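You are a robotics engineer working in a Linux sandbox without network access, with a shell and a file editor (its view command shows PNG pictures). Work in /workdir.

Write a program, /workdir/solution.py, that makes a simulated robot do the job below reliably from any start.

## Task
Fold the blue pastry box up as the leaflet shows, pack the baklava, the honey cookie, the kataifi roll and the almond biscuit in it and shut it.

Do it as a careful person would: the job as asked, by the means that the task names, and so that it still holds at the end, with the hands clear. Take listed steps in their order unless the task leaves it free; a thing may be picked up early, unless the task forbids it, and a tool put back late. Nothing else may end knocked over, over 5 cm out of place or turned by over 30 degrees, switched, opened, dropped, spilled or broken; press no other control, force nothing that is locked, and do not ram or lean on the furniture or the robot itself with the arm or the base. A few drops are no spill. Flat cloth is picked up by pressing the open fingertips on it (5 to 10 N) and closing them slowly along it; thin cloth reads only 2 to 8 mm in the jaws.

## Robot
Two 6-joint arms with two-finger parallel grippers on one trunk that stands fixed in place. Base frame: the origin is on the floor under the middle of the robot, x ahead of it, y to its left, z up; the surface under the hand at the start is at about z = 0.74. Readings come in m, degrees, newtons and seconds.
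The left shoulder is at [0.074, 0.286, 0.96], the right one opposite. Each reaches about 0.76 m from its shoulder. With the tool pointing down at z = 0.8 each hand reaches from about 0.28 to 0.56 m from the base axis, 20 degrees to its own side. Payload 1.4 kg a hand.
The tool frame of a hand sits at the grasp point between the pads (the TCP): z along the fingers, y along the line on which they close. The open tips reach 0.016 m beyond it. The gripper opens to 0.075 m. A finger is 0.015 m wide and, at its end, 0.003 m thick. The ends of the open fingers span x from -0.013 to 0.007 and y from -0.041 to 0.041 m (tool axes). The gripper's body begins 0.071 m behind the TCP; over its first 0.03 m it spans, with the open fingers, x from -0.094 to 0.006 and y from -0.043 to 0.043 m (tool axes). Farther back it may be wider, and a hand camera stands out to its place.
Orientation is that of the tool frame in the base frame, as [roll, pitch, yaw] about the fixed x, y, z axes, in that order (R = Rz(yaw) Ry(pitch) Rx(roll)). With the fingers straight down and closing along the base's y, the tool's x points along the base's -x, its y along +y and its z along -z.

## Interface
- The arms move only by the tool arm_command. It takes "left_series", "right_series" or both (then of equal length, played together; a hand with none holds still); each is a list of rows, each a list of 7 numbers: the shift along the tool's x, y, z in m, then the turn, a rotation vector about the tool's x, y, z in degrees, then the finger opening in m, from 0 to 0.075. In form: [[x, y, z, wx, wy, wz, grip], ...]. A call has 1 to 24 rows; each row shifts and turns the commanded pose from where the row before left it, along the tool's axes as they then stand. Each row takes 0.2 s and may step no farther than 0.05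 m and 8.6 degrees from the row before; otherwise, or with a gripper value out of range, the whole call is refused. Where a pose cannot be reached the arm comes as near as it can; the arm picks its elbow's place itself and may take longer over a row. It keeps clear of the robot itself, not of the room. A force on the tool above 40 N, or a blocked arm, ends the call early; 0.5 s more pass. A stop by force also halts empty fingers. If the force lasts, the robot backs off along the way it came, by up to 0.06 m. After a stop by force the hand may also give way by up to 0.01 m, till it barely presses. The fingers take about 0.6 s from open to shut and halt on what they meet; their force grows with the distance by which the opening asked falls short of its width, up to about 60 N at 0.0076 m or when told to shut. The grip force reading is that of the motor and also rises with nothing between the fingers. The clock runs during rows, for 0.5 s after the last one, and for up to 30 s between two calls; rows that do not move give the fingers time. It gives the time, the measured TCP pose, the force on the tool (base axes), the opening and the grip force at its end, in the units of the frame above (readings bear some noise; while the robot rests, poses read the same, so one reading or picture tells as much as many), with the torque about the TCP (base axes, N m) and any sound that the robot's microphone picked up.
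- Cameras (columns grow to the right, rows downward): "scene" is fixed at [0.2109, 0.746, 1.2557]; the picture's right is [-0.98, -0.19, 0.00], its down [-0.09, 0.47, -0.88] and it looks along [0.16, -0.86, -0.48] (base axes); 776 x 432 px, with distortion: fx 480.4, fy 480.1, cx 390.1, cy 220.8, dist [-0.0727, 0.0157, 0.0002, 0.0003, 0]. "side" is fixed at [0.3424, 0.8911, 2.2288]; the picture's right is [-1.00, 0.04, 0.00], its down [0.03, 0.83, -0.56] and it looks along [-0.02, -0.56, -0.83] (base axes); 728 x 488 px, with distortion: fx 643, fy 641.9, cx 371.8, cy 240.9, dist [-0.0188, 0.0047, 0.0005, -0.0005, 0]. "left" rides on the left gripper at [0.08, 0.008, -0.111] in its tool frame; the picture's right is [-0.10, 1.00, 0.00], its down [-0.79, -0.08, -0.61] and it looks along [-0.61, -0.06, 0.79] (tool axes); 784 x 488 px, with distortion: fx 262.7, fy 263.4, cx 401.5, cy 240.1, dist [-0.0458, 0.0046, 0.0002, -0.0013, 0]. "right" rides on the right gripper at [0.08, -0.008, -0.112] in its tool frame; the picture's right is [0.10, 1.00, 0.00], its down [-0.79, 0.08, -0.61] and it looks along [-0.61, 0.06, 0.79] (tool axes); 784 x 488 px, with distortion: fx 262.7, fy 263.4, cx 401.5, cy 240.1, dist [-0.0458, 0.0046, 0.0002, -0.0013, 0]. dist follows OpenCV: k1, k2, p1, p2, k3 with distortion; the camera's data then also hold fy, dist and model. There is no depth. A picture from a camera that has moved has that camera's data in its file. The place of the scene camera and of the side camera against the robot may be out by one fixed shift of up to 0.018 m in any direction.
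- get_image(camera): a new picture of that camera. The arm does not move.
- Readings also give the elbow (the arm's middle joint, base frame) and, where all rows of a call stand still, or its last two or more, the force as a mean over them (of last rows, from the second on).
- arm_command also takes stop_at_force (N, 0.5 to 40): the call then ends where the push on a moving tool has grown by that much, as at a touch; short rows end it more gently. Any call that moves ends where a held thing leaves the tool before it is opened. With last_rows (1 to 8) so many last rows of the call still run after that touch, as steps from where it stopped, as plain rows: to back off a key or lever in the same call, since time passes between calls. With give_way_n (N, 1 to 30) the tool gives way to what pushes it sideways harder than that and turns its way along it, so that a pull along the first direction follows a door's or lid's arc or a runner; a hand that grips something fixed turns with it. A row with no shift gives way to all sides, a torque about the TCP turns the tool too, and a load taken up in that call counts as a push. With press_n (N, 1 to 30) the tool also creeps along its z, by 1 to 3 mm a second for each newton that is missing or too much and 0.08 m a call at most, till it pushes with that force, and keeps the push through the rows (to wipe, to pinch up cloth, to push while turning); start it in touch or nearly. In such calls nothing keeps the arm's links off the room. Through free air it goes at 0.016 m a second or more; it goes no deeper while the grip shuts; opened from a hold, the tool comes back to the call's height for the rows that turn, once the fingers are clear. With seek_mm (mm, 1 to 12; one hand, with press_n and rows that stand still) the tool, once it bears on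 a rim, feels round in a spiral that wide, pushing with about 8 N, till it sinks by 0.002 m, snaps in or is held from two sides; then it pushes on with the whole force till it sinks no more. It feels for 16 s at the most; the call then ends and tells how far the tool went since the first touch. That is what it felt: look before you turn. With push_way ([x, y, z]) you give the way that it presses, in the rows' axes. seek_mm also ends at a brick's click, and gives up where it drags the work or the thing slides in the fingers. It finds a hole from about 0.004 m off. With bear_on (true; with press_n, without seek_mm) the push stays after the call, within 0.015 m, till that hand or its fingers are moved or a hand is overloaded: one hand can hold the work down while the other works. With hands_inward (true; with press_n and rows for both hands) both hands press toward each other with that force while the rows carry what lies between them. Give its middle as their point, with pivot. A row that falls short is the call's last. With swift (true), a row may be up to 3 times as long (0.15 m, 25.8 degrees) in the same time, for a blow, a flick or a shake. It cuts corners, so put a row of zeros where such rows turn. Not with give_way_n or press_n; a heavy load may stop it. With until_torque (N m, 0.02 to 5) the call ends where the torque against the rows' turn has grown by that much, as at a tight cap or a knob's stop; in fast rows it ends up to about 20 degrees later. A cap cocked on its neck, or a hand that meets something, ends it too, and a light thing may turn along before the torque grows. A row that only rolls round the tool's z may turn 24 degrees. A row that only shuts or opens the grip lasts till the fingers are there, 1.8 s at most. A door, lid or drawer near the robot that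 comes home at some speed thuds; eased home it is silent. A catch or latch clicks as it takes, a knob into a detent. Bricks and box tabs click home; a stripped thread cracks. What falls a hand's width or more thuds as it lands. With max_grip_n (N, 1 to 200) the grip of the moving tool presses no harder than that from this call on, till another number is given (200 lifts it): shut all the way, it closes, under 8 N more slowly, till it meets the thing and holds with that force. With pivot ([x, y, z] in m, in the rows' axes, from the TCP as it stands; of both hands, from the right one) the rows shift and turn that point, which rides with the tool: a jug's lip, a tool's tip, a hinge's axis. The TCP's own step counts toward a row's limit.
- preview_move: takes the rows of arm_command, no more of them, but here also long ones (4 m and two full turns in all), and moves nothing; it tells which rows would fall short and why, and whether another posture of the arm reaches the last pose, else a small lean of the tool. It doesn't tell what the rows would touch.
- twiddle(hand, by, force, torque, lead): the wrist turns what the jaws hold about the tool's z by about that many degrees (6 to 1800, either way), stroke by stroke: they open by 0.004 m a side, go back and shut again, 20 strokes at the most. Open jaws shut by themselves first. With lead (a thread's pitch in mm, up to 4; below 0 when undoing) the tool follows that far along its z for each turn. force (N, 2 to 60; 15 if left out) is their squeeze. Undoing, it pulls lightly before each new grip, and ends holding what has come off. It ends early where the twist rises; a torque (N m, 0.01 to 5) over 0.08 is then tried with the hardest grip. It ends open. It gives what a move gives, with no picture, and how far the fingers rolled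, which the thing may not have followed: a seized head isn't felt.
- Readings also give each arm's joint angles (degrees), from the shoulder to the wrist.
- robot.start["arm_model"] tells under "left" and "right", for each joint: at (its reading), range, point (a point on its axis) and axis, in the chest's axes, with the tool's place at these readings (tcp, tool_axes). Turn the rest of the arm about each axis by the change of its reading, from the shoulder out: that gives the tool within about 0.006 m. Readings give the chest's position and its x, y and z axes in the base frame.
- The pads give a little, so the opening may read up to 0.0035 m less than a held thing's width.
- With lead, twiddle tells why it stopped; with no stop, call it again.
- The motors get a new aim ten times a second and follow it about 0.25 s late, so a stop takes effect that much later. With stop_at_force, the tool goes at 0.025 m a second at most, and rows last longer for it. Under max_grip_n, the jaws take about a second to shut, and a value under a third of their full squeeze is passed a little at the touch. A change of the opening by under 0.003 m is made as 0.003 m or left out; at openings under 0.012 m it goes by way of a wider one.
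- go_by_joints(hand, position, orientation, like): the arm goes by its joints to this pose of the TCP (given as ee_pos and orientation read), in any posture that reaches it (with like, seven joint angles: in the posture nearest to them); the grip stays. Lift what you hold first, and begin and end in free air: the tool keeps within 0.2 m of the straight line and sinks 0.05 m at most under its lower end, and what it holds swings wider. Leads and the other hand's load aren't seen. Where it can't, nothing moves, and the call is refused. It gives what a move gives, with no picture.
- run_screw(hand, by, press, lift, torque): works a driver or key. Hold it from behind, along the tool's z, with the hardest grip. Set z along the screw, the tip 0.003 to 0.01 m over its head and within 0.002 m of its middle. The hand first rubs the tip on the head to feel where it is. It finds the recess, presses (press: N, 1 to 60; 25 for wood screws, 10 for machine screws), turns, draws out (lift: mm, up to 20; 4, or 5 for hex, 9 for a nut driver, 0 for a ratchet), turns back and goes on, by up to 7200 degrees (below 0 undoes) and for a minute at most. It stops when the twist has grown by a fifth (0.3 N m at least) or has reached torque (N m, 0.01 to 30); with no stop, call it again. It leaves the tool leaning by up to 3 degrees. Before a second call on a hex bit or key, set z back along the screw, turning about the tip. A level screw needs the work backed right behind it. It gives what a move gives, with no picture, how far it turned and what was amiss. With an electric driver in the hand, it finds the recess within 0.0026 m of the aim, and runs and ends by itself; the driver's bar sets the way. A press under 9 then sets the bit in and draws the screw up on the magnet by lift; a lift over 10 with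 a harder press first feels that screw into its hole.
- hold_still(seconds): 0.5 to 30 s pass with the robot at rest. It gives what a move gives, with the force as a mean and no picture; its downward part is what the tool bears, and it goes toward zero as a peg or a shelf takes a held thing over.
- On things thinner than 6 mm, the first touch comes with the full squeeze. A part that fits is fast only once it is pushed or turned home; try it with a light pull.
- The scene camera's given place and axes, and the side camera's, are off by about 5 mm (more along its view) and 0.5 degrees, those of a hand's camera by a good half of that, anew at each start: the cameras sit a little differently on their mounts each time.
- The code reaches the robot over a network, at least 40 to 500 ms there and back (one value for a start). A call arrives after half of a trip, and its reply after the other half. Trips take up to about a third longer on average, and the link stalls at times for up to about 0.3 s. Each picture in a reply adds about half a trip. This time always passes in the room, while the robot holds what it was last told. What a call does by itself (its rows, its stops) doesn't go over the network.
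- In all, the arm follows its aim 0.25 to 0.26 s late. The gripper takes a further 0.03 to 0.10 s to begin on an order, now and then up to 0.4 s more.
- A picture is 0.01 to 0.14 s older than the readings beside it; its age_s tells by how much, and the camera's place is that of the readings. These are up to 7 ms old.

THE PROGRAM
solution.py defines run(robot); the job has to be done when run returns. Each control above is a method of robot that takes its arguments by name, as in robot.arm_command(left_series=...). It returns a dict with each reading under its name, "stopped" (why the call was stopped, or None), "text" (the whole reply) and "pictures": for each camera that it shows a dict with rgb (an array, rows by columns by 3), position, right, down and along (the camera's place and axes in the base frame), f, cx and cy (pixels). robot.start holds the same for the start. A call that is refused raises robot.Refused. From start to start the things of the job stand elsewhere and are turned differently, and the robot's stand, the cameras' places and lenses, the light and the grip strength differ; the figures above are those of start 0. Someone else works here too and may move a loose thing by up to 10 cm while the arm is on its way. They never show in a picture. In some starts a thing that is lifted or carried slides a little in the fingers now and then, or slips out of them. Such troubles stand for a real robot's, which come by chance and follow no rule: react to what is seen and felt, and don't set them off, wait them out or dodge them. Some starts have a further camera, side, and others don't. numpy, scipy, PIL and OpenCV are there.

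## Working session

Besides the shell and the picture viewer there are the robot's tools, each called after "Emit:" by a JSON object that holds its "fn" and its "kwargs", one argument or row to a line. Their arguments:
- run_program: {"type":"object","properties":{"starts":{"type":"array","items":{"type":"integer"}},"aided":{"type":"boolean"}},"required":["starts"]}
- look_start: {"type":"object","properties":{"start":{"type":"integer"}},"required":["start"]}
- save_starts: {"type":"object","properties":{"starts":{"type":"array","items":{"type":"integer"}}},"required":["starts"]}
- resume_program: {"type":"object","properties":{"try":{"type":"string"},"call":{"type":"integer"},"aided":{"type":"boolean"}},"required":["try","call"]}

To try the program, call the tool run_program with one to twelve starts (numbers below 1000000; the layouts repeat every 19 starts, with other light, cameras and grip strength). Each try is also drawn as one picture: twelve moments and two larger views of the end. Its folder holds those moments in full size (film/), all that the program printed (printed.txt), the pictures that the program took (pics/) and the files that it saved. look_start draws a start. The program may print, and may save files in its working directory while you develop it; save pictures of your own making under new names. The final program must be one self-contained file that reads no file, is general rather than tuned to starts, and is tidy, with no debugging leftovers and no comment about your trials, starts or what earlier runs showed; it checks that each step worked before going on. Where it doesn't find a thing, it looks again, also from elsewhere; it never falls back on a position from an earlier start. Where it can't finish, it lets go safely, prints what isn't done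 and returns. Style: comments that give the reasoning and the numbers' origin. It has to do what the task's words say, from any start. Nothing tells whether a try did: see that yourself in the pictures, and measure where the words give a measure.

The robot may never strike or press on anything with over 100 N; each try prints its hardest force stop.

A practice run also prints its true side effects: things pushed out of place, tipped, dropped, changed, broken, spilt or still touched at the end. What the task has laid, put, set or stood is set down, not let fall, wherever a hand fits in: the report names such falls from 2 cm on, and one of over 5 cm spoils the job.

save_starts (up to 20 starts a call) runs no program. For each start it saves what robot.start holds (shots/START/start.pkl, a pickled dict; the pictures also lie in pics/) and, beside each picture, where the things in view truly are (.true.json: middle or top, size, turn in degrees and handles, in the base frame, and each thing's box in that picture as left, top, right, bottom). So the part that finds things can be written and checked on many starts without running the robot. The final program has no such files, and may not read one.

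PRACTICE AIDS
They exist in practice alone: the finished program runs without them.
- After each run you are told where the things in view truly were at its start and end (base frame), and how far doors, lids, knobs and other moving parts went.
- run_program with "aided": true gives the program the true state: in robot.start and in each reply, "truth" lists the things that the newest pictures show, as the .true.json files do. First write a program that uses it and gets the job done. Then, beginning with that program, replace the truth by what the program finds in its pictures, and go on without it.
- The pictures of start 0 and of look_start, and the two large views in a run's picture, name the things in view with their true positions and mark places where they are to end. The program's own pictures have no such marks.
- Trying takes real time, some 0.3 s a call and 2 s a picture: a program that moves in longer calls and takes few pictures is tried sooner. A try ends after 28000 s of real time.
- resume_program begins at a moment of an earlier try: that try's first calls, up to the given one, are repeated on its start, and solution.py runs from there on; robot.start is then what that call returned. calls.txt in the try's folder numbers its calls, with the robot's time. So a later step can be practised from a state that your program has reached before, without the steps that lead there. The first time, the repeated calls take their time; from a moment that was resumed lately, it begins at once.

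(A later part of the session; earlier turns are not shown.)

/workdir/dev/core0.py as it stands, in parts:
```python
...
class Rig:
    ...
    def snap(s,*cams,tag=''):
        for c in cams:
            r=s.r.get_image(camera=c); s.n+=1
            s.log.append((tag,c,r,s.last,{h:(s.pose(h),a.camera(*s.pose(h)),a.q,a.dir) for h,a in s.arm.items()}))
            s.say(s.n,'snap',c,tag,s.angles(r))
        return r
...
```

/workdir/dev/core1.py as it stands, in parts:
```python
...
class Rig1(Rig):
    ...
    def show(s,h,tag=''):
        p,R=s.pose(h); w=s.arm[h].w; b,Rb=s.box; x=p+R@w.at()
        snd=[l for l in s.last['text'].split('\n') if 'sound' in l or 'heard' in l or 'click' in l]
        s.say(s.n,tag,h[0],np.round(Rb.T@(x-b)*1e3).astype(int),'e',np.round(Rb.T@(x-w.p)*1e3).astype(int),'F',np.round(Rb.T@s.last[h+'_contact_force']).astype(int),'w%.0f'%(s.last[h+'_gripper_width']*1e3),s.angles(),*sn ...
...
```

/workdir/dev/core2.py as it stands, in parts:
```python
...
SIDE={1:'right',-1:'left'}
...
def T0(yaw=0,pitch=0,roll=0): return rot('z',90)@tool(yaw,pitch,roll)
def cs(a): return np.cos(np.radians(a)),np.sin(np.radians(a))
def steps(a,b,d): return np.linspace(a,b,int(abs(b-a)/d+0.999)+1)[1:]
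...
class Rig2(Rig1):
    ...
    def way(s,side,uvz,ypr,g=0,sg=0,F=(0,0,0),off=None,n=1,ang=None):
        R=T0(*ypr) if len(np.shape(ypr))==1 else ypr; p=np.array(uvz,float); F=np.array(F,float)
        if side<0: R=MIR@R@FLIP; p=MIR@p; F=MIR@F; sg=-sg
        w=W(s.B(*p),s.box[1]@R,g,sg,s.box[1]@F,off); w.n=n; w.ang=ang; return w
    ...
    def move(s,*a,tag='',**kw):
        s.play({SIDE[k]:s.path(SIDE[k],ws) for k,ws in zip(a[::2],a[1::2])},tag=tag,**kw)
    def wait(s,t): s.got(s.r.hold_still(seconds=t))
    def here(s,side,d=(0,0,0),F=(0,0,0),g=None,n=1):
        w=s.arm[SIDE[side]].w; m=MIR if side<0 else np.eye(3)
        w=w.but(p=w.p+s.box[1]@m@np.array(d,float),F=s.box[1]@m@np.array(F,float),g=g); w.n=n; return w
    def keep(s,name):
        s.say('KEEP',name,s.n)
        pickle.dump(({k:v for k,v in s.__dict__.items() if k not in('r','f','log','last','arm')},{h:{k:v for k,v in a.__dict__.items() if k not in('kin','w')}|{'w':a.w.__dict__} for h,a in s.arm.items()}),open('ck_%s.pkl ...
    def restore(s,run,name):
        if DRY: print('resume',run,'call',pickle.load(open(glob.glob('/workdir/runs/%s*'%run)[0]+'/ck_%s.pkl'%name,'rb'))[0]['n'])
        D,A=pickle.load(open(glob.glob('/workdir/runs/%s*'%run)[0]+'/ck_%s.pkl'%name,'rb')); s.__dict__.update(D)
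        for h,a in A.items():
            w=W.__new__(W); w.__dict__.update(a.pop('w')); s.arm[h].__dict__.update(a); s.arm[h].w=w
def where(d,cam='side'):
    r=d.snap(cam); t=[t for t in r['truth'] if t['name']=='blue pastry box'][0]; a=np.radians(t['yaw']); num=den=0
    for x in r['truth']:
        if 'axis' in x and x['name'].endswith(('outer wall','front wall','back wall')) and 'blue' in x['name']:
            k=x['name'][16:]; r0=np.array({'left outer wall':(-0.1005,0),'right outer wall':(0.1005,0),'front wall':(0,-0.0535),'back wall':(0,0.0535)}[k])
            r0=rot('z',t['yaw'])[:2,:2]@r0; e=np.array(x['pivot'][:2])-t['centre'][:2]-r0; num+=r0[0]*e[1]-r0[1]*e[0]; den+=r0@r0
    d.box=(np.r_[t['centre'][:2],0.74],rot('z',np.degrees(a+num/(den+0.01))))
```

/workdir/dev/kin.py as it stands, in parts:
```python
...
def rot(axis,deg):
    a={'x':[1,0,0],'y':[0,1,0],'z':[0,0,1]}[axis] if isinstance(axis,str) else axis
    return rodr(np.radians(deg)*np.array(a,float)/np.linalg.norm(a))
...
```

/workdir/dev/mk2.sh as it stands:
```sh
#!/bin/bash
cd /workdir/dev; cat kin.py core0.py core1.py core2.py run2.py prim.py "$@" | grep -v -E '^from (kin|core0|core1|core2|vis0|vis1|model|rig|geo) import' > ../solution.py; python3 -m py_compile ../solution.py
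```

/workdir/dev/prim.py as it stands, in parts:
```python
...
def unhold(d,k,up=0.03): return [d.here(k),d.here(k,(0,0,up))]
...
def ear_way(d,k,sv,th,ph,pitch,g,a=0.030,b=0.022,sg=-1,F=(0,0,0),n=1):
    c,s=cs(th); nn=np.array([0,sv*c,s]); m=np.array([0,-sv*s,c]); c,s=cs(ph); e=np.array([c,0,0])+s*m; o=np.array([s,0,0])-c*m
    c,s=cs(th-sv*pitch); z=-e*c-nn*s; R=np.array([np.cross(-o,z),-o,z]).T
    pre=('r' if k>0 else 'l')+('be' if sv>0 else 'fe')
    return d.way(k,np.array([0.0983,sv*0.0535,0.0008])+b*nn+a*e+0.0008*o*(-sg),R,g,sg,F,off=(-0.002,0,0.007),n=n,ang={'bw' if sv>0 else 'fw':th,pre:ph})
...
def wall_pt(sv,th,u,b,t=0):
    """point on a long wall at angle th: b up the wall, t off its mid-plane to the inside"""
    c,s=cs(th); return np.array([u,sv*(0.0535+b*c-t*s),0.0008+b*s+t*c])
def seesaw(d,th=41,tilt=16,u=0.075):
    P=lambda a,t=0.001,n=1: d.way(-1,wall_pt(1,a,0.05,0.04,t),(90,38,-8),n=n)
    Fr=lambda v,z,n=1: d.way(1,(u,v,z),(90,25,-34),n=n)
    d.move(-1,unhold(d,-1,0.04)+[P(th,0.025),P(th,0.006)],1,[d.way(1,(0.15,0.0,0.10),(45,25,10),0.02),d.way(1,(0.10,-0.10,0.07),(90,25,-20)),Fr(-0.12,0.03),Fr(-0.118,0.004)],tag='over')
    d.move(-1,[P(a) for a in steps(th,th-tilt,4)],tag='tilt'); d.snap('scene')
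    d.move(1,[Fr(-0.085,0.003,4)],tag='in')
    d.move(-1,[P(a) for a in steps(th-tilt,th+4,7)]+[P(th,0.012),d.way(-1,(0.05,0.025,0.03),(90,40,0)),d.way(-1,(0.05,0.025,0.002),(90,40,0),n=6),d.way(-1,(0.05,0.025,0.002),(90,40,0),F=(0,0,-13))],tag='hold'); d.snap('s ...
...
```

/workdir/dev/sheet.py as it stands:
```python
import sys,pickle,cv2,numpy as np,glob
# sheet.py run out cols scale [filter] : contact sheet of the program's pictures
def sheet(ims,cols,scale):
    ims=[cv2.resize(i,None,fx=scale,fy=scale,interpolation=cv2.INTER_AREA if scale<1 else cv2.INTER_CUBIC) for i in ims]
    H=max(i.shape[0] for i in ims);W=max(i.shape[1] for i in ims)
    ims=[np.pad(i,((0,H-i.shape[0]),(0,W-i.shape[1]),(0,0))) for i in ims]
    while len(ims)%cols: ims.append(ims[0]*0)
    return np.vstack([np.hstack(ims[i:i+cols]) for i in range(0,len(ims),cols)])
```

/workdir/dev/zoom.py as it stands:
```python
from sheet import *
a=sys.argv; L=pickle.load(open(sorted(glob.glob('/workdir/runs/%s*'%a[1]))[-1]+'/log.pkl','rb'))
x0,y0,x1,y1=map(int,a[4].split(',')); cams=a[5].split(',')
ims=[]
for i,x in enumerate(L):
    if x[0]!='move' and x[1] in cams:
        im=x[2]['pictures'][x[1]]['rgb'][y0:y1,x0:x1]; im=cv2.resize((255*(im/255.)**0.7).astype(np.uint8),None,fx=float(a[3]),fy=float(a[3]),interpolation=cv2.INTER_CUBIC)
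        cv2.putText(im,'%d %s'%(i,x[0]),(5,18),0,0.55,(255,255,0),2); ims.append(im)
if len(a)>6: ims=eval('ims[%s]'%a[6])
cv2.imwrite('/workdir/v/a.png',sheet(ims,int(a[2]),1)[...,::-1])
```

Emit:
{"fn": "resume_program", "kwargs": {
  "try": "047_start18",
  "call": 28,
  "aided": true
}}

```text
start 18: the program ran to its end; ended at 66 s after 10 calls; force stops 0; side effects: sweet box is still touched; picture: runs/048_start18/film.png
truly, at the start (base frame, m): blue pastry box middle [0.408, -0.043, 0.741], turned -97.0 degrees; baklava middle [0.404, 0.317, 0.759], turned -5.0 degrees; blue pastry box inside top [0.412, -0.043, 0.742], turned -97.0 degrees; honey cookie middle [0.416, 0.392, 0.759], turned -12.0 degrees; kataifi roll middle [0.54, -0.393, 0.759], turned -2.0 degrees; almond biscuit middle [0.536, -0.318, 0.759], turned 5.0 degrees; blue pastry box right front ear middle [0.316, -0.153, 0.741], turned to -0.0 degrees (shut 90.0, open 0.0); blue pastry box right outer wall middle [0.392, -0.168, 0.741], turned to 0.0 degrees (shut 90.0, open 0.0); blue pastry box front wall middle [0.331, -0.033, 0.741], turned to 0.0 degrees (shut 90.0, open 0.0); blue pastry box right wall top middle [0.388, -0.195, 0.741], turned to 0.0 degrees (shut 90.0, open 0.0); blue pastry box left front ear middle [0.348, 0.088, 0.741], turned to -0.0 degrees (shut 90.0, open 0.0); blue pastry box right inner wall middle [0.385, -0.221, 0.741], turned to 0.0 degrees (shut 90.0, open 0.0); blue pastry box right back ear middle [0.469, -0.173, 0.741], turned to 0.0 degrees (shut 90.0, open 0.0); blue pastry box left outer wall middle [0.424, 0.082, 0.741], turned to 0.0 degrees (shut 90.0, open 0.0); blue pastry box left wall top middle [0.428, 0.109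, 0.741], turned to 0.0 degrees (shut 90.0, open 0.0); blue pastry box back wall middle [0.486, -0.053, 0.741], turned to -0.0 degrees (shut 90.0, open 0.0)
truly, at the end (base frame, m): blue pastry box middle [0.423, -0.05, 0.741], turned -91.0 degrees; baklava middle [0.404, 0.317, 0.759], turned -5.0 degrees; blue pastry box inside top [0.427, -0.05, 0.742], turned -91.0 degrees; honey cookie middle [0.416, 0.392, 0.759], turned -12.0 degrees; kataifi roll middle [0.54, -0.393, 0.759], turned -2.0 degrees; almond biscuit middle [0.536, -0.318, 0.759], turned 5.0 degrees; blue pastry box left outer wall middle [0.425, 0.076, 0.741], turned to 0.0 degrees (shut 90.0, open 0.0); blue pastry box back wall middle [0.497, -0.051, 0.756], turned to 38.0 degrees (shut 90.0, open 0.0); blue pastry box left back ear middle [0.497, 0.071, 0.755], turned to 0.0 degrees (shut 90.0, open 0.0); blue pastry box left wall top middle [0.425, 0.103, 0.741], turned to -0.0 degrees (shut 90.0, open 0.0); blue pastry box right front ear middle [0.345, -0.17, 0.741], turned to 0.0 degrees (shut 90.0, open 0.0); blue pastry box front wall middle [0.345, -0.049, 0.741], turned to 0.0 degrees (shut 90.0, open 0.0); blue pastry box left front ear middle [0.348, 0.073, 0.741], turned to 0.3 degrees (shut 90.0, open 0.0); blue pastry box left inner wall middle [0.426, 0.13, 0.741], turned to -0.0 degrees (shut 90.0, open 0.0); blue pastry box lid middle [0.558, -0.052, 0.804], turned to -0.6 degrees (shut 90.0, open 0.0); blue pastry box left lid wing middle [0.561, 0.059, 0.805], turned to 0.1 degrees (shut 90.0, open 0.0)
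truly, parts that move: blue pastry box right front ear turns from 90 (shut) to 0 (open) degrees: -0 at the start, -0 to -0 on the way, 0 at the end; blue pastry box right outer wall turns from 90 (shut) to 0 (open) degrees: 0 at the start, 0 to 0.2 on the way, 0.1 at the end; blue pastry box front wall turns from 90 (shut) to 0 (open) degrees: 0 at the start, 0 to 12.4 on the way, 0 at the end; blue pastry box right wall top turns from 90 (shut) to 0 (open) degrees: 0 at the start, 0 to 0 on the way, -0 at the end; blue pastry box left front ear turns from 90 (shut) to 0 (open) degrees: -0 at the start, -0 to 0.3 on the way, 0.3 at the end; blue pastry box right inner wall turns from 90 (shut) to 0 (open) degrees: 0 at the start, 0 to 0 on the way, -0 at the end; blue pastry box right back ear turns from 90 (shut) to 0 (open) degrees: 0 at the start, 0 to 54 on the way, 33.7 at the end; blue pastry box left outer wall turns from 90 (shut) to 0 (open) degrees: 0 at the start, 0 to 0.3 on the way, 0 at the end
```

```bash
cd /workdir; cat $(ls -d runs/* | tail -1)/log.txt
```

```text
29 snap side   bw=38 fw=12
30 up r [ 69 -65  29] e [-6  9  9] F [-2  1  0] w0  box(0.423 -0.050 0.741 y-91 t0) bw=38
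31 up r [ 71 -38  52] e [-4 19 17] F [ 1 -1 -1] w0  bw=38
32 up r [ 79 -22  33] e [ 4 10  3] F [ 1 -2 -1] w0  bw=38 rbe=34
33 over r [ 89 -32   0] e [ 14 -14  -9] F [ 4 -6 12] w0  bw=38
34 snap scene   bw=38
35  r [ 90 -32   0] e [ 15 -13  -9] F [ 3 -6 11] w0  bw=38
36 back r [ 76 -81  65] e [ 1  0 -1] F [ 1  1 -3] w0  bw=38
37 snap scene   bw=38
38 snap side   bw=38
KEEP f1 38
```

```bash
cd /workdir/dev; cat > e24.py <<'E'
def body(d):
    d.restore('047','f0'); where(d); d.show('right')
    for i in range(8):
        d.move(1,[d.here(1,(0,0.002,0.002))],tag='s')
    d.wait(2); d.show('right'); d.snap('right','left','scene')
    for i in range(8):
        d.move(1,[d.here(1,(0,0.003,0.0015))],tag='s')
    d.wait(2); d.show('right'); d.snap('right','left','scene')
E
./mk2.sh e24.py
```

```text
(no output)
```

Emit:
{"fn": "resume_program", "kwargs": {
  "try": "047_start18",
  "call": 28,
  "aided": true
}}

```text
start 18: the program ran to its end; ended at 71 s after 25 calls; force stops 0; side effects: sweet box is still touched; picture: runs/049_start18/film.png
truly, at the start (base frame, m): blue pastry box middle [0.408, -0.043, 0.741], turned -97.0 degrees; baklava middle [0.404, 0.317, 0.759], turned -5.0 degrees; blue pastry box inside top [0.412, -0.043, 0.742], turned -97.0 degrees; honey cookie middle [0.416, 0.392, 0.759], turned -12.0 degrees; kataifi roll middle [0.54, -0.393, 0.759], turned -2.0 degrees; almond biscuit middle [0.536, -0.318, 0.759], turned 5.0 degrees; blue pastry box right front ear middle [0.316, -0.153, 0.741], turned to -0.0 degrees (shut 90.0, open 0.0); blue pastry box right outer wall middle [0.392, -0.168, 0.741], turned to 0.0 degrees (shut 90.0, open 0.0); blue pastry box front wall middle [0.331, -0.033, 0.741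], turned to 0.0 degrees (shut 90.0, open 0.0); blue pastry box right wall top middle [0.388, -0.195, 0.741], turned to 0.0 degrees (shut 90.0, open 0.0); blue pastry box left front ear middle [0.348, 0.088, 0.741], turned to -0.0 degrees (shut 90.0, open 0.0); blue pastry box right inner wall middle [0.385, -0.221, 0.741], turned to 0.0 degrees (shut 90.0, open 0.0); blue pastry box right back ear middle [0.469, -0.173, 0.741], turned to 0.0 degrees (shut 90.0, open 0.0); blue pastry box left outer wall middle [0.424, 0.082, 0.741], turned to 0.0 degrees (shut 90.0, open 0.0); blue pastry box left wall top middle [0.428, 0.109, 0.741], turned to 0.0 degrees (shut 90.0, open 0.0); blue pastry box back wall middle [0.486, -0.053, 0.741], turned to -0.0 degrees (shut 90.0, open 0.0)
truly, at the end (base frame, m): blue pastry box middle [0.417, -0.047, 0.741], turned -95.0 degrees; baklava middle [0.404, 0.317, 0.759], turned -5.0 degrees; blue pastry box inside top [0.421, -0.047, 0.742], turned -95.0 degrees; honey cookie middle [0.416, 0.392, 0.759], turned -12.0 degrees; kataifi roll middle [0.54, -0.393, 0.759], turned -2.0 degrees; almond biscuit middle [0.536, -0.318, 0.759], turned 5.0 degrees; blue pastry box right front ear middle [0.331, -0.162, 0.741], turned to 0.0 degrees (shut 90.0, open 0.0); blue pastry box left outer wall middle [0.427, 0.079, 0.741], turned to 0.1 degrees (shut 90.0, open 0.0); blue pastry box back wall middle [0.49, -0.052, 0.757], turned to 38.2 degrees (shut 90.0, open 0.0); blue pastry box left back ear middle [0.498, 0.069, 0.755], turned to 0.0 degrees (shut 90.0, open 0.0); blue pastry box front wall middle [0.339, -0.04, 0.741], turned to 0.3 degrees (shut 90.0, open 0.0); blue pastry box left wall top middle [0.429, 0.106, 0.741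], turned to -0.0 degrees (shut 90.0, open 0.0); blue pastry box right outer wall middle [0.407, -0.172, 0.741], turned to 0.2 degrees (shut 90.0, open 0.0); blue pastry box left front ear middle [0.35, 0.081, 0.741], turned to 0.3 degrees (shut 90.0, open 0.0); blue pastry box right wall top middle [0.405, -0.199, 0.741], turned to -0.0 degrees (shut 90.0, open 0.0); blue pastry box left inner wall middle [0.431, 0.133, 0.741], turned to -0.0 degrees (shut 90.0, open 0.0)
truly, parts that move: blue pastry box right front ear turns from 90 (shut) to 0 (open) degrees: -0 at the start, -0 to -0 on the way, 0 at the end; blue pastry box right outer wall turns from 90 (shut) to 0 (open) degrees: 0 at the start, 0 to 0.2 on the way, 0.2 at the end; blue pastry box front wall turns from 90 (shut) to 0 (open) degrees: 0 at the start, 0 to 12.4 on the way, 0.3 at the end; blue pastry box right wall top turns from 90 (shut) to 0 (open) degrees: 0 at the start, 0 to 0 on the way, -0 at the end; blue pastry box left front ear turns from 90 (shut) to 0 (open) degrees: -0 at the start, -0 to 0.3 on the way, 0.3 at the end; blue pastry box right inner wall turns from 90 (shut) to 0 (open) degrees: 0 at the start, 0 to 0 on the way, 0 at the end; blue pastry box right back ear turns from 90 (shut) to 0 (open) degrees: 0 at the start, 0 to 0 on the way, 0 at the end; blue pastry box left outer wall turns from 90 (shut) to 0 (open) degrees: 0 at the start, 0 to 0.2 on the way, 0.1 at the end
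```

```bash
cd /workdir; cat $(ls -d runs/* | tail -1)/log.txt; cd dev; python3 zoom.py 049 2 2.2 250,60,560,300 right
```

```text
29 snap side   bw=38 fw=12
29  r [  71 -101   -1] e [ 0 -6 -4] F [ 1 -3  0] w0  bw=38 fw=12
30 s r [  72 -101   -1] e [ 1 -8 -6] F [ 0 -1 -4] w0  box(0.415 -0.046 0.741 y-95 t0) bw=38 fw=11
31 s r [  73 -101    0] e [  2 -10  -7] F [ 0 -2 -5] w0  bw=38 fw=11
32 s r [  74 -100    0] e [  4 -12  -9] F [ 0 -2 -3] w0  box(0.416 -0.046 0.741 y-95 t0) bw=38 fw=10
33 s r [ 71 -92   7] e [ 0 -6 -4] F [ 0 -1 -1] w0  box(0.417 -0.047 0.741 y-95 t0) bw=38
34 s r [ 70 -88  11] e [ 0 -3 -2] F [ 0  0 -2] w0  bw=38
35 s r [ 71 -85  13] e [ 0 -3 -2] F [ 0  0 -1] w0  bw=38
36 s r [ 70 -82  17] e [-1 -1  0] F [ 0 -1 -3] w0  bw=38
37 s r [ 69 -79  20] e [-2 -1  1] F [-1 -1 -3] w0  bw=38
38  r [ 69 -78  21] e [-1  0  2] F [ 0 -1 -1] w0  bw=38
39 snap right   bw=38
40 snap left   bw=38
41 snap scene   bw=38
42 s r [ 71 -76  21] e [ 0 -1  0] F [ 0 -1 -2] w0  bw=38
43 s r [ 70 -73  23] e [-1  0  1] F [ 0 -1 -3] w0  bw=38
44 s r [ 71 -71  23] e [ 0 -1  0] F [-1 -1 -2] w0  bw=38
45 s r [ 70 -68  26] e [ 0 -1  1] F [ 0 -1 -1] w0  bw=38
46 s r [ 70 -64  27] e [-1 -1  0] F [ 0 -1 -1] w0  bw=38
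47 s r [ 69 -61  28] e [-2 -1  0] F [ 2 -2 -1] w0  bw=38
48 s r [ 70 -59  29] e [-1 -1  0] F [-1 -1 -2] w0  bw=38
49 s r [ 70 -55  31] e [-1  0  0] F [ 0 -1 -2] w0  bw=38
50  r [ 70 -55  31] e [-1  0  0] F [ 0 -1 -2] w0  bw=38
51 snap right   bw=38
52 snap left   bw=38
53 snap scene   bw=38
```

View /workdir/v/a.png

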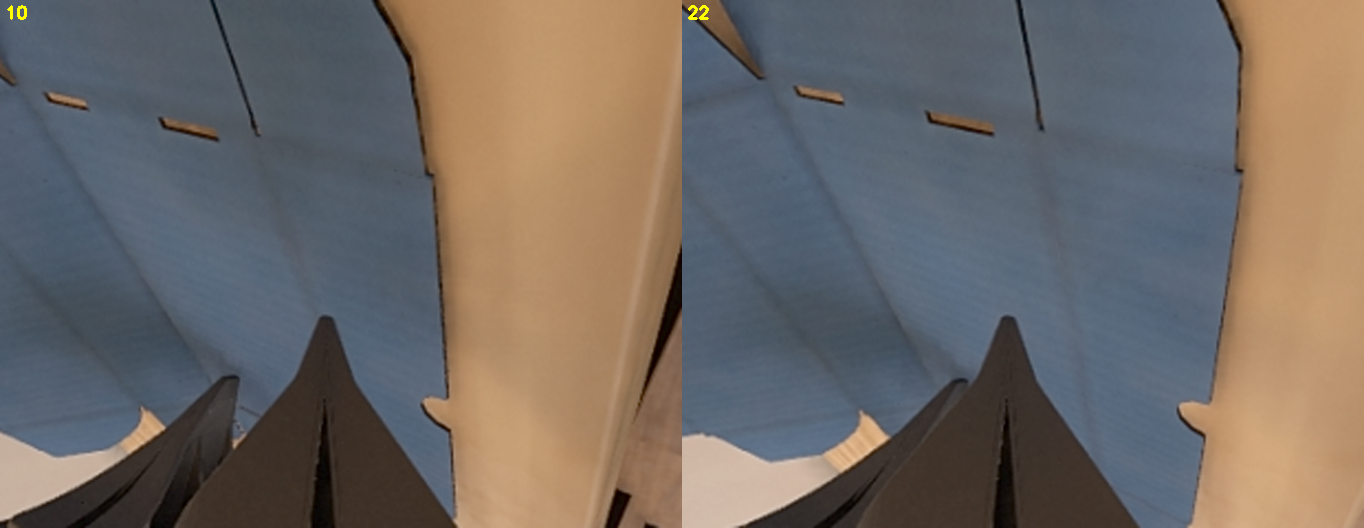

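```bash
cd /workdir/dev; python3 - <<'E'
s=open('prim.py').read()
s=s[:s.index('def seesaw(d')]
s+='''def face(yaw,roll,pitch):
    """the fingers' flat faces rolled about the level line they contain, then the hand leant within that plane"""
    return T0(yaw,0,roll)@rot('y',-pitch)
def seesaw(d,th=41,tilt=16,u=0.04):
    P=lambda a,t=0.001,n=1: d.way(-1,wall_pt(1,a,0.05,0.04,t),(90,38,-8),n=n)
    Fr=lambda v,z,n=1,F=0: d.way(1,(u,v,z),face(90,-45,35),0.075,1,F=(0,F,F),n=n)
    d.move(-1,unhold(d,-1,0.04)+[P(th,0.025),P(th,0.006)],1,[d.way(1,(0.15,0.0,0.10),(45,25,10),0.05),d.way(1,(0.10,-0.10,0.07),(90,25,-20),0.075,1),Fr(-0.112,0.03),Fr(-0.112,0.004)],tag='over')
    d.move(-1,[P(a) for a in steps(th,th-tilt,4)],tag='tilt')
    d.move(1,[Fr(-0.078,0.003,4)],tag='in')
    d.move(-1,[P(a) for a in steps(th-tilt,th+4,7)]+[P(th,0.012),d.way(-1,(0.05,0.02,0.02),(90,40,0))],tag='down')
    d.move(-1,[d.way(-1,(0.05,0.02,0.002),(90,40,0),n=4),d.way(-1,(0.05,0.02,0.002),(90,40,0),F=(0,0,-15))],1,[d.here(1,n=2),Fr(-0.078,0.003,4,0.8)],tag='hold'); d.snap('scene')
def front_over(d,u=0.04,peak=172,hold=4,k=0.075):
    def P(a,f=1,r=None):
        r=r or np.interp(a,[0,45,100],[0.025,0.032,0.036]); th=max(a,24+0.47*a); c,s=cs(max(a,45))
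        F=f*(0.02+k*np.radians(th))/max(r,np.interp(a,[35,50],[0.048,0.03]))
        return d.way(1,wall_pt(-1,a,u,r,-0.001),face(90,np.interp(a,[50,100,170],[-45,-25,-15]),35),np.interp(a,[90,150],[0.075,0.03]),1,F=np.array([0,s,c])*F,ang={'fw':th})
    d.move(1,[P(a) for a in steps(8,50,8)],tag='up')
    d.move(1,[P(a) for a in steps(50,90,10)],tag='up')
    d.move(1,[P(a) for a in steps(90,130,10)],tag='up')
    d.move(1,[P(a) for a in steps(130,peak,10)],tag='over'); d.snap('scene'); d.wait(hold); d.show('right')
    d.move(1,[P(a,max(0,a-100)/(peak-100)) for a in steps(peak,70,14)]+[P(70,0,0.07)],tag='back'); d.snap('scene')
'''
open('prim.py','w').write(s)
open('e24.py','w').write('''def body(d):
    d.restore('039','b12')
    d.move(1,[ear_way(d,1,1,44,45,3,0.03,a=0.075,b=0.03,sg=0)],tag='leave'); where(d)
    seesaw(d); d.show('right'); d.keep('f0')
    front_over(d); where(d); d.keep('f1')
''')
E
./mk2.sh e24.py; python3 dry2.py hold,over
```

```text
resume 039 call 20
over (15): slabr 20 motor slab 14;
tilt (4): l:bw -2 f1_1 3; l:l -2 f1_1 3;
in (4): l:bw -2 f1_1 0; l:l -2 f1_1 0; slabr 23 f1_3 slab 0;
down (6): l:bw -0 f1_1 0; l:l -1 f1_1 0;
up (6): r:fw 1 f1_1 4; slabr 26 f1_3 slab 2;
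up (4): hands 11 f-1_3 f-1_3 3; cmd 33 f-1_3 f1_3 3;
up (4): hands 7 f-1_3 f-1_3 3; cmd 17 f-1_3 f1_3 3;
over (5): hands 5 f-1_3 f-1_3 2; cmd 15 f-1_3 f-1_3 4;
back (9): hands 5 f-1_3 f-1_3 0;
dry run over, 25 s
```

View /workdir/v/a.png

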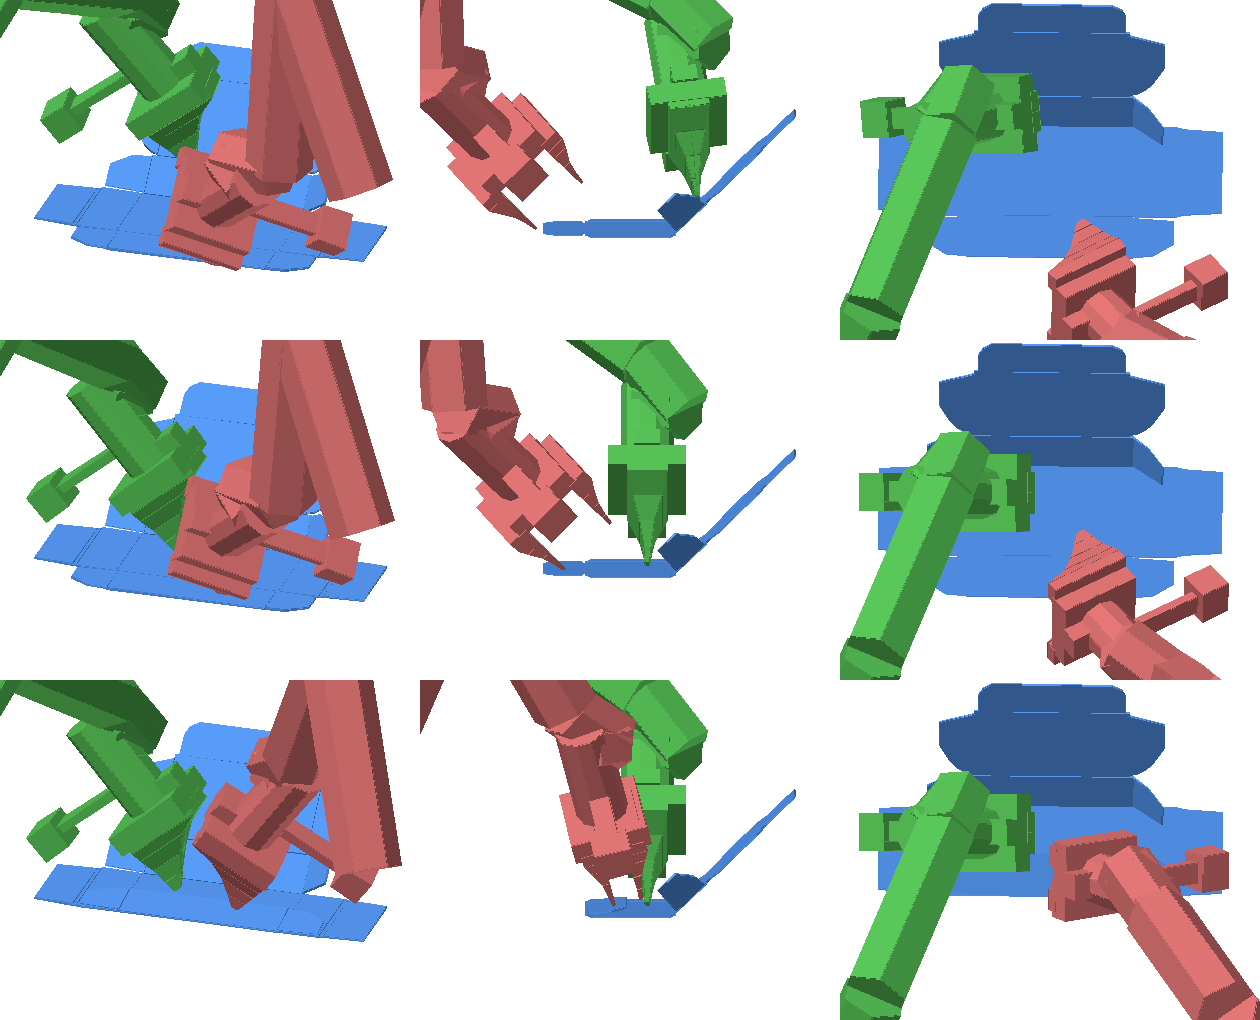

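```bash
cd /workdir/dev; sed -i 's/tilt=16,u=0.04/tilt=16,u=0.058/; s/def front_over(d,u=0.04/def front_over(d,u=0.058/; s/(0.05,0.02,0.02),(90,40,0)/(0.055,0.015,0.02),(90,35,0)/; s/(0.05,0.02,0.002),(90,40,0)/(0.055,0.015,0.002),(90,35,0)/g; s/F=(0,0,-15))\],1/F=(0,0,-20))],1/' prim.py; ./mk2.sh e24.py; python3 dry2.py
```

```text
resume 039 call 20
over (15): slabr 19 motor slab 14;
tilt (4): l:bw -2 f1_1 3; l:l -2 f1_1 3;
in (4): l:bw -2 f1_1 0; l:l -2 f1_1 0; slabr 22 motor slab 0;
down (6): l:bw -0 f1_1 0; l:l -1 f1_1 0;
hold (9): slabr 28 f1_3 slab 0;
up (6): r:fw 1 f1_1 4; slabr 26 f1_3 slab 2;
up (4): hands 12 f-1_3 f-1_3 3;
up (4): hands 10 f-1_3 f-1_3 3;
over (5): hands 9 f-1_3 f-1_3 0;
back (9): hands 10 f-1_3 f-1_3 2;
dry run over, 25 s
```

Emit:
{"fn": "resume_program", "kwargs": {
  "try": "039_start18",
  "call": 20,
  "aided": true
}}

```text
start 18: the program ran to its end; ended at 66 s after 17 calls; force stops 0; side effects: sweet box is still touched; picture: runs/050_start18/film.png
truly, at the start (base frame, m): blue pastry box middle [0.408, -0.043, 0.741], turned -97.0 degrees; baklava middle [0.404, 0.317, 0.759], turned -5.0 degrees; blue pastry box inside top [0.412, -0.043, 0.742], turned -97.0 degrees; honey cookie middle [0.416, 0.392, 0.759], turned -12.0 degrees; kataifi roll middle [0.54, -0.393, 0.759], turned -2.0 degrees; almond biscuit middle [0.536, -0.318, 0.759], turned 5.0 degrees; blue pastry box right front ear middle [0.316, -0.153, 0.741], turned to -0.0 degrees (shut 90.0, open 0.0); blue pastry box right outer wall middle [0.392, -0.168, 0.741], turned to 0.0 degrees (shut 90.0, open 0.0); blue pastry box front wall middle [0.331, -0.033, 0.741], turned to 0.0 degrees (shut 90.0, open 0.0); blue pastry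 box right wall top middle [0.388, -0.195, 0.741], turned to 0.0 degrees (shut 90.0, open 0.0); blue pastry box left front ear middle [0.348, 0.088, 0.741], turned to -0.0 degrees (shut 90.0, open 0.0); blue pastry box right inner wall middle [0.385, -0.221, 0.741], turned to 0.0 degrees (shut 90.0, open 0.0); blue pastry box right back ear middle [0.469, -0.173, 0.741], turned to 0.0 degrees (shut 90.0, open 0.0); blue pastry box left outer wall middle [0.424, 0.082, 0.741], turned to 0.0 degrees (shut 90.0, open 0.0); blue pastry box left wall top middle [0.428, 0.109, 0.741], turned to 0.0 degrees (shut 90.0, open 0.0); blue pastry box back wall middle [0.486, -0.053, 0.741], turned to -0.0 degrees (shut 90.0, open 0.0)
truly, at the end (base frame, m): blue pastry box middle [0.413, -0.049, 0.741], turned -91.0 degrees; baklava middle [0.404, 0.317, 0.759], turned -5.0 degrees; blue pastry box inside top [0.417, -0.049, 0.742], turned -91.0 degrees; honey cookie middle [0.416, 0.392, 0.759], turned -12.0 degrees; kataifi roll middle [0.54, -0.393, 0.759], turned -2.0 degrees; almond biscuit middle [0.536, -0.318, 0.759], turned 5.0 degrees; blue pastry box left outer wall middle [0.415, 0.077, 0.741], turned to 0.1 degrees (shut 90.0, open 0.0); blue pastry box left back ear middle [0.487, 0.071, 0.755], turned to 0.0 degrees (shut 90.0, open 0.0); blue pastry box back wall middle [0.486, -0.05, 0.756], turned to 36.5 degrees (shut 90.0, open 0.0); blue pastry box front wall middle [0.36, -0.048, 0.766], turned to 93.1 degrees (shut 90.0, open 0.0); blue pastry box left wall top middle [0.415, 0.104, 0.741], turned to 0.0 degrees (shut 90.0, open 0.0); blue pastry box left front ear middle [0.348, 0.068, 0.765], turned to -39.9 degrees (shut 90.0, open 0.0); blue pastry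 box right front ear middle [0.343, -0.164, 0.765], turned to -39.9 degrees (shut 90.0, open 0.0); blue pastry box left inner wall middle [0.416, 0.131, 0.741], turned to 0.0 degrees (shut 90.0, open 0.0); blue pastry box left lid wing middle [0.553, 0.059, 0.802], turned to 0.1 degrees (shut 90.0, open 0.0); blue pastry box lid middle [0.549, -0.052, 0.801], turned to -1.0 degrees (shut 90.0, open 0.0)
truly, parts that move: blue pastry box right front ear turns from 90 (shut) to 0 (open) degrees: -0 at the start, -75.2 to -0 on the way, -39.9 at the end; blue pastry box right outer wall turns from 90 (shut) to 0 (open) degrees: 0 at the start, 0 to 0.7 on the way, 0.2 at the end; blue pastry box front wall turns from 90 (shut) to 0 (open) degrees: 0 at the start, 0 to 162.4 on the way, 93.1 at the end; blue pastry box right wall top turns from 90 (shut) to 0 (open) degrees: 0 at the start, 0 to 0 on the way, -0 at the end; blue pastry box left front ear turns from 90 (shut) to 0 (open) degrees: -0 at the start, -75.2 to 0.3 on the way, -39.9 at the end; blue pastry box right inner wall turns from 90 (shut) to 0 (open) degrees: 0 at the start, 0 to 0 on the way, -0 at the end; blue pastry box right back ear turns from 90 (shut) to 0 (open) degrees: 0 at the start, 0 to 54 on the way, 33.6 at the end; blue pastry box left outer wall turns from 90 (shut) to 0 (open) degrees: 0 at the start, 0 to 0.8 on the way, 0.1 at the end
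```

```bash
cd /workdir; cat $(ls -d runs/* | tail -1)/log.txt
```

```text
21 leave r [151  38  59] e [ 0  0 -1] F [ 0  4 -1] w29  rbe=34 bw=41
22 snap side   rbe=34 bw=41
23 over l [-50  76  29] e [ 0 -4 -2] F [-2 -4  1] w0  bw=41
23 over r [  59 -111    3] e [ 1  1 -1] F [0 0 1] w75  bw=41
24 tilt l [-49  89  19] e [ 1 -1  0] F [-1 -6  0] w0  box(0.410 -0.044 0.757 y-98 t17) bw=40
25 in r [ 54 -79   3] e [-4 -1  0] F [ 1 -1  0] w75  box(0.418 -0.045 0.771 y-98 t34) bw=37
26 down l [-56  17  17] e [-1  2 -3] F [ 2  5 -2] w0  box(0.407 -0.045 0.759 y-96 t20) bw=37
27 hold l [-58  12  -2] e [-3 -3 -4] F [-2 -2 25] w0  box(0.404 -0.045 0.741 y-96 t0) fw=28 bw=36
27 hold r [ 58 -77   1] e [ 0  1 -2] F [ 0 -1 -1] w75  fw=28 bw=36
28 snap scene   fw=28 bw=36
28  r [ 58 -77   1] e [ 0  1 -2] F [ 0 -1 -1] w75  fw=28 bw=36
KEEP f0 28
29 up r [ 62 -76  22] e [ 4 -1 -3] F [ 0 -2 -5] w75  box(0.405 -0.045 0.741 y-96 t0) fw=47 bw=36
30 up r [ 65 -54  31] e [ 7  0 -5] F [ 2 -5 -1] w75  box(0.408 -0.047 0.741 y-94 t0) fw=79 bw=37 rbe=34
31 up r [ 63 -19  31] e [ 5 12  2] F [ 1 -3  1] w45  box(0.412 -0.049 0.741 y-91 t0) fw=126 bw=36 rbe=34
32 over r [61 -8 17] e [ 3 10 10] F [ 5 -4 17] w29  box(0.413 -0.049 0.741 y-91 t0) rfe=-28 fw=152 lfe=-28 bw=36 rbe=34
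33 snap scene   rfe=-31 fw=153 lfe=-31 bw=36 rbe=34
34  r [61 -5 11] e [ 3 13  5] F [ 3 -3 10] w29  rfe=-75 fw=162 lfe=-75 bw=36 rbe=34
35 back r [ 56 -77  67] e [-2  2  1] F [-1  1  0] w75  bw=36 fw=93 lfe=-40 rfe=-40
36 snap scene   bw=36 fw=93 lfe=-40 rfe=-40
37 snap side   bw=36 fw=93 lfe=-40 rfe=-40
KEEP f1 37
```

```bash
cd /workdir/dev; python3 - <<'E'
s=open('prim.py').read()
s=s[:s.index('def front_over(d')]
s+='''def front_over(d,u=0.058,peak=153,hold=6,k=0.075):
    def P(a,f=1,r=None):
        r=r or np.interp(a,[0,45,100],[0.025,0.032,0.036]); th=max(a,24+0.47*a); c,s=cs(max(a,45))
        F=f*(0.02+k*np.radians(th))/max(r,np.interp(a,[35,50],[0.048,0.03]))
        return d.way(1,wall_pt(-1,a,u,r,-0.001),face(90,np.interp(a,[50,100,170],[-45,-25,-15]),35),np.interp(a,[90,150],[0.075,0.03]),1,F=np.array([0,s,c])*F,ang={'fw':th})
    where(d); d.move(1,[P(a) for a in steps(8,120,9)],tag='up'); where(d)
    d.move(1,[P(a) for a in steps(120,peak,8)],tag='over'); d.wait(hold); d.show('right')
    d.move(1,[P(a,max(0,a-100)/(peak-100)) for a in steps(peak,65,14)],tag='back')
def front_ear(d,k,hold=3,a=0.034,z=0.014,p0=-45):
    def P(ph,f=1,dz=0,g=None,n=1):
        c,s=cs(ph); o=np.array([s,-c,0]); p=np.array([0.0983+a*c,-0.0535+a*s,z+dz])+o*np.interp(ph,[0,90,150,180],[0.007,0.01,0.005,0.0024])
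        g=g or max(0.02 if ph<90 else 0,p[1]+np.interp(ph,[120,165],[0.063,0.055]))
        return d.way(k,p,(90,28,0),g,-1,F=-o*f*np.interp(ph,[0,120,160],[0.2,1.5,0]),n=n,ang={'rl'[k<0]+'fe':max(ph,0)})
    d.move(k,[P(p0,0,0.06),P(p0,0)]+[P(ph) for ph in steps(p0,90,13)],tag='ear')
    d.move(k,[P(ph) for ph in steps(90,165,13)],tag='ear')
    d.move(k,[P(180,0,g=0.003,n=3)],tag='squeeze'); d.wait(hold); d.show(SIDE[k])
    d.move(k,[P(ph,0) for ph in steps(175,65,15)]+[P(65,0,0.06)],tag='back'); d.ang['rl'[k<0]+'fe']=95
def back_ear(d,k,th=37,p0=30,hold=4,peak=174,g=0.04):
    def P(ph,f=1,a=None,t=None,b=None,dz=0,n=1):
        a=a or 0.037; b=b or np.interp(ph,[0,60],[0.025,0.016]); t=np.interp(ph,[0,60,100],[0.009,0.004,0.002]) if t is None else t
        c,s=cs(th); w=np.array([0,c,s]); m=np.array([0,-s,c]); c,s=cs(ph); e=np.array([c,0,0])+s*m; o=np.array([s,0,0])-c*m
        p=np.array([0.0983,0.0535,0.0008])+b*w+a*e+t*o+[0,0,dz]; p[2]=max(p[2],0.002)
        return d.way(k,p,(0,20,np.interp(ph,[60,120],[30,15])),g,-1,F=-o*f*(0.2+ph/100),n=n,ang={'rl'[k<0]+'be':max(ph,p0)})
    d.move(k,[P(p0,0,0.062,dz=0.04),P(p0-5,0,0.062),P(p0-5,0,0.04,n=2)]+[P(ph) for ph in steps(p0-5,90,12)],tag='ear')
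    d.move(k,[P(ph) for ph in steps(90,peak,12)],tag='ear'); d.wait(hold); d.show(SIDE[k])
    d.move(k,[P(ph,max(0,ph-100)/75) for ph in steps(peak,70,15)]+[P(70,0,dz=0.05)],tag='back'); d.ang['rl'[k<0]+'be']=95
'''
open('prim.py','w').write(s)
open('e24.py','w').write('''def body(d):
    d.restore('050','f0'); d.ang.update(bw=37)
    front_over(d); where(d); d.ang.update(fw=90)
    d.move(1,[d.here(1,(0,-0.01,0.03)),d.way(1,(0.11,-0.09,0.08),(90,28,0),0.02,-1)],tag='away'); d.keep('f1')
    front_ear(d,1); where(d); d.keep('f2')
    d.move(1,[d.way(1,(0.14,0.0,0.09),(40,25,15),0.04,-1)],tag='turn')
    back_ear(d,1); where(d); d.keep('f3')
''')
E
./mk2.sh e24.py; python3 dry2.py ear,squeeze
```

```text
resume 050 call 28
up (13): slabr 27 f1_3 slab 2; r:fw 1 f1_1 4; hands 11 f-1_3 f-1_3 12;
over (5): hands 9 f-1_3 f-1_3 2;
back (7): hands 8 f-1_3 f-1_3 0;
ear (14): r:rfe -3 f-1_1 8;
ear (6): r:rfe -2 f-1_1 0; hands 14 f-1_3 body 5; r:fw 1 f1_1 5;
squeeze (3): hands 13 f-1_3 body 2; r:fw -0 f1_1 2; r:rfe -2 f-1_1 0;
back (10): hands 15 f-1_3 body 0; r:fw 1 f1_2 0; r:rfe -2 f-1_1 6;
ear (14): r:rbe 1 f-1_1 8;
ear (7): hands 15 f1_3 body 4;
back (9): hands 16 f1_3 body 0;
dry run over, 41 s
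```

Emit:
{"fn": "resume_program", "kwargs": {
  "try": "050_start18",
  "call": 28,
  "aided": true
}}

```text
start 18: the program ran to its end; ended at 95 s after 20 calls; force stops 0; side effects: sweet box is still touched; picture: runs/051_start18/film.png
truly, at the start (base frame, m): blue pastry box middle [0.408, -0.043, 0.741], turned -97.0 degrees; baklava middle [0.404, 0.317, 0.759], turned -5.0 degrees; blue pastry box inside top [0.412, -0.043, 0.742], turned -97.0 degrees; honey cookie middle [0.416, 0.392, 0.759], turned -12.0 degrees; kataifi roll middle [0.54, -0.393, 0.759], turned -2.0 degrees; almond biscuit middle [0.536, -0.318, 0.759], turned 5.0 degrees; blue pastry box right front ear middle [0.316, -0.153, 0.741], turned to -0.0 degrees (shut 90.0, open 0.0); blue pastry box right outer wall middle [0.392, -0.168, 0.741], turned to 0.0 degrees (shut 90.0, open 0.0); blue pastry box front wall middle [0.331, -0.033, 0.741], turned to 0.0 degrees (shut 90.0, open 0.0); blue pastry box right wall top middle [0.388, -0.195, 0.741], turned to 0.0 degrees (shut 90.0, open 0.0); blue pastry box left front ear middle [0.348, 0.088, 0.741], turned to -0.0 degrees (shut 90.0, open 0.0); blue pastry box right inner wall middle [0.385, -0.221, 0.741], turned to 0.0 degrees (shut 90.0, open 0.0); blue pastry box right back ear middle [0.469, -0.173, 0.741], turned to 0.0 degrees (shut 90.0, open 0.0); blue pastry box left outer wall middle [0.424, 0.082, 0.741], turned to 0.0 degrees (shut 90.0, open 0.0); blue pastry box left wall top middle [0.428, 0.109, 0.741], turned to 0.0 degrees (shut 90.0, open 0.0); blue pastry box back wall middle [0.486, -0.053, 0.741], turned to -0.0 degrees (shut 90.0, open 0.0)
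truly, at the end (base frame, m): blue pastry box middle [0.417, -0.05, 0.741], turned -88.0 degrees; baklava middle [0.404, 0.317, 0.759], turned -5.0 degrees; blue pastry box inside top [0.421, -0.05, 0.742], turned -88.0 degrees; honey cookie middle [0.416, 0.392, 0.759], turned -12.0 degrees; kataifi roll middle [0.54, -0.393, 0.759], turned -2.0 degrees; almond biscuit middle [0.536, -0.318, 0.759], turned 5.0 degrees; blue pastry box left outer wall middle [0.414, 0.076, 0.741], turned to 0.3 degrees (shut 90.0, open 0.0); blue pastry box right back ear middle [0.482, -0.143, 0.772], turned to 100.4 degrees (shut 90.0, open 0.0); blue pastry box left back ear middle [0.488, 0.073, 0.753], turned to 0.0 degrees (shut 90.0, open 0.0); blue pastry box back wall middle [0.492, -0.048, 0.754], turned to 30.4 degrees (shut 90.0, open 0.0); blue pastry box front wall middle [0.363, -0.051, 0.766], turned to 87.5 degrees (shut 90.0, open 0.0); blue pastry box left wall top middle [0.413, 0.103, 0.741], turned to -0.0 degrees (shut 90.0, open 0.0); blue pastry box left front ear middle [0.355, 0.069, 0.764], turned to -12.1 degrees (shut 90.0, open 0.0); blue pastry box right lid wing middle [0.564, -0.157, 0.793], turned to -0.5 degrees (shut 90.0, open 0.0); blue pastry box right outer wall middle [0.421, -0.176, 0.741], turned to 0.3 degrees (shut 90.0, open 0.0); blue pastry box left inner wall middle [0.412, 0.13, 0.741], turned to -0.0 degrees (shut 90.0, open 0.0)
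truly, parts that move: blue pastry box right front ear turns from 90 (shut) to 0 (open) degrees: -0 at the start, -27.7 to 10.1 on the way, 2.1 at the end; blue pastry box right outer wall turns from 90 (shut) to 0 (open) degrees: 0 at the start, -1.7 to 0.7 on the way, 0.3 at the end; blue pastry box front wall turns from 90 (shut) to 0 (open) degrees: 0 at the start, 0 to 149.4 on the way, 87.5 at the end; blue pastry box right wall top turns from 90 (shut) to 0 (open) degrees: 0 at the start, -0.1 to 2.3 on the way, 0.7 at the end; blue pastry box left front ear turns from 90 (shut) to 0 (open) degrees: -0 at the start, -27.7 to 0.3 on the way, -12.1 at the end; blue pastry box right inner wall turns from 90 (shut) to 0 (open) degrees: 0 at the start, 0 to 0 on the way, -0 at the end; blue pastry box right back ear turns from 90 (shut) to 0 (open) degrees: 0 at the start, 0 to 172 on the way, 100.4 at the end; blue pastry box left outer wall turns from 90 (shut) to 0 (open) degrees: 0 at the start, 0 to 0.8 on the way, 0.3 at the end
```

```bash
cd /workdir; cat $(ls -d runs/* | tail -1)/log.txt
```

```text
29 snap side   fw=28 bw=36
30 up r [ 63 -26  33] e [ 5 11  1] F [ 1 -5  1] w52  box(0.410 -0.048 0.741 y-93 t0) fw=119 bw=36 rbe=34
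31 snap side   fw=119 bw=36 rbe=34
32 over r [ 60 -15  22] e [2 7 4] F [ 3 -5 10] w30  box(0.411 -0.048 0.741 y-92 t0) rfe=-16 fw=147 bw=36 lfe=-16 rbe=34
33  r [ 60 -14  21] e [2 8 3] F [ 1 -4  6] w30  rfe=-28 fw=149 bw=36 lfe=-28 rbe=34
34 back r [ 59 -68  28] e [ 1  0 -3] F [0 0 0] w75  rfe=-12 fw=88 bw=36 lfe=-12
35 snap side   rfe=-12 fw=88 bw=36 lfe=-12
36 away r [109 -93  78] e [-1 -3 -2] F [ 0 -3  0] w20  bw=36 rfe=-12 fw=88 lfe=-12
KEEP f1 36
37 ear r [121 -49   8] e [ 13 -29  -6] F [ 6 -7  3] w44  box(0.411 -0.048 0.742 y-92 t0) rfe=10 row=-2 bw=36 rwt=2 fw=108 lfe=-12
38 ear r [ 77 -53   8] e [ 11 -12  -6] F [1 2 0] w13  box(0.412 -0.048 0.741 y-92 t0) rfe=9 fw=108 bw=36 lfe=-12 rwt=2
39 squeeze r [ 67 -55  11] e [ 2 -4 -3] F [ 0  2 -1] w2  fw=103 bw=36 lfe=-12
40  r [ 66 -55  11] e [ 2 -4 -3] F [ 1  2 -1] w2  fw=103 bw=36 lfe=-12
41 back r [116 -27  74] e [-5  0  0] F [ 0  0 -2] w36  box(0.417 -0.050 0.741 y-88 t0) rfe=2 bw=36 fw=88 lfe=-12
42 snap side   rfe=2 bw=36 fw=88 lfe=-12
KEEP f2 42
43 turn r [141  -1  89] e [ 1 -1 -1] F [ 0 -1 -1] w40  bw=36 fw=88 rfe=2 lfe=-12 rbe=33
44 ear r [98 45 40] e [-3  1  0] F [ 1 -1 -2] w40  rbe=90 bw=37 fw=88 lfe=-12
45 ear r [62 67 13] e [ 1  4 -2] F [ 2 -5  2] w40  rbe=172 bw=26 fw=88 lfe=-12
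46  r [62 67 14] e [ 1  4 -2] F [ 2 -3  1] w40  rbe=172 bw=26 fw=88 lfe=-12
47 back r [113  46  84] e [-2 -1 -3] F [-1 -1 -2] w40  rbe=100 bw=30 fw=88 lfe=-12
48 snap side   rbe=100 bw=30 fw=88 lfe=-12
KEEP f3 48
```

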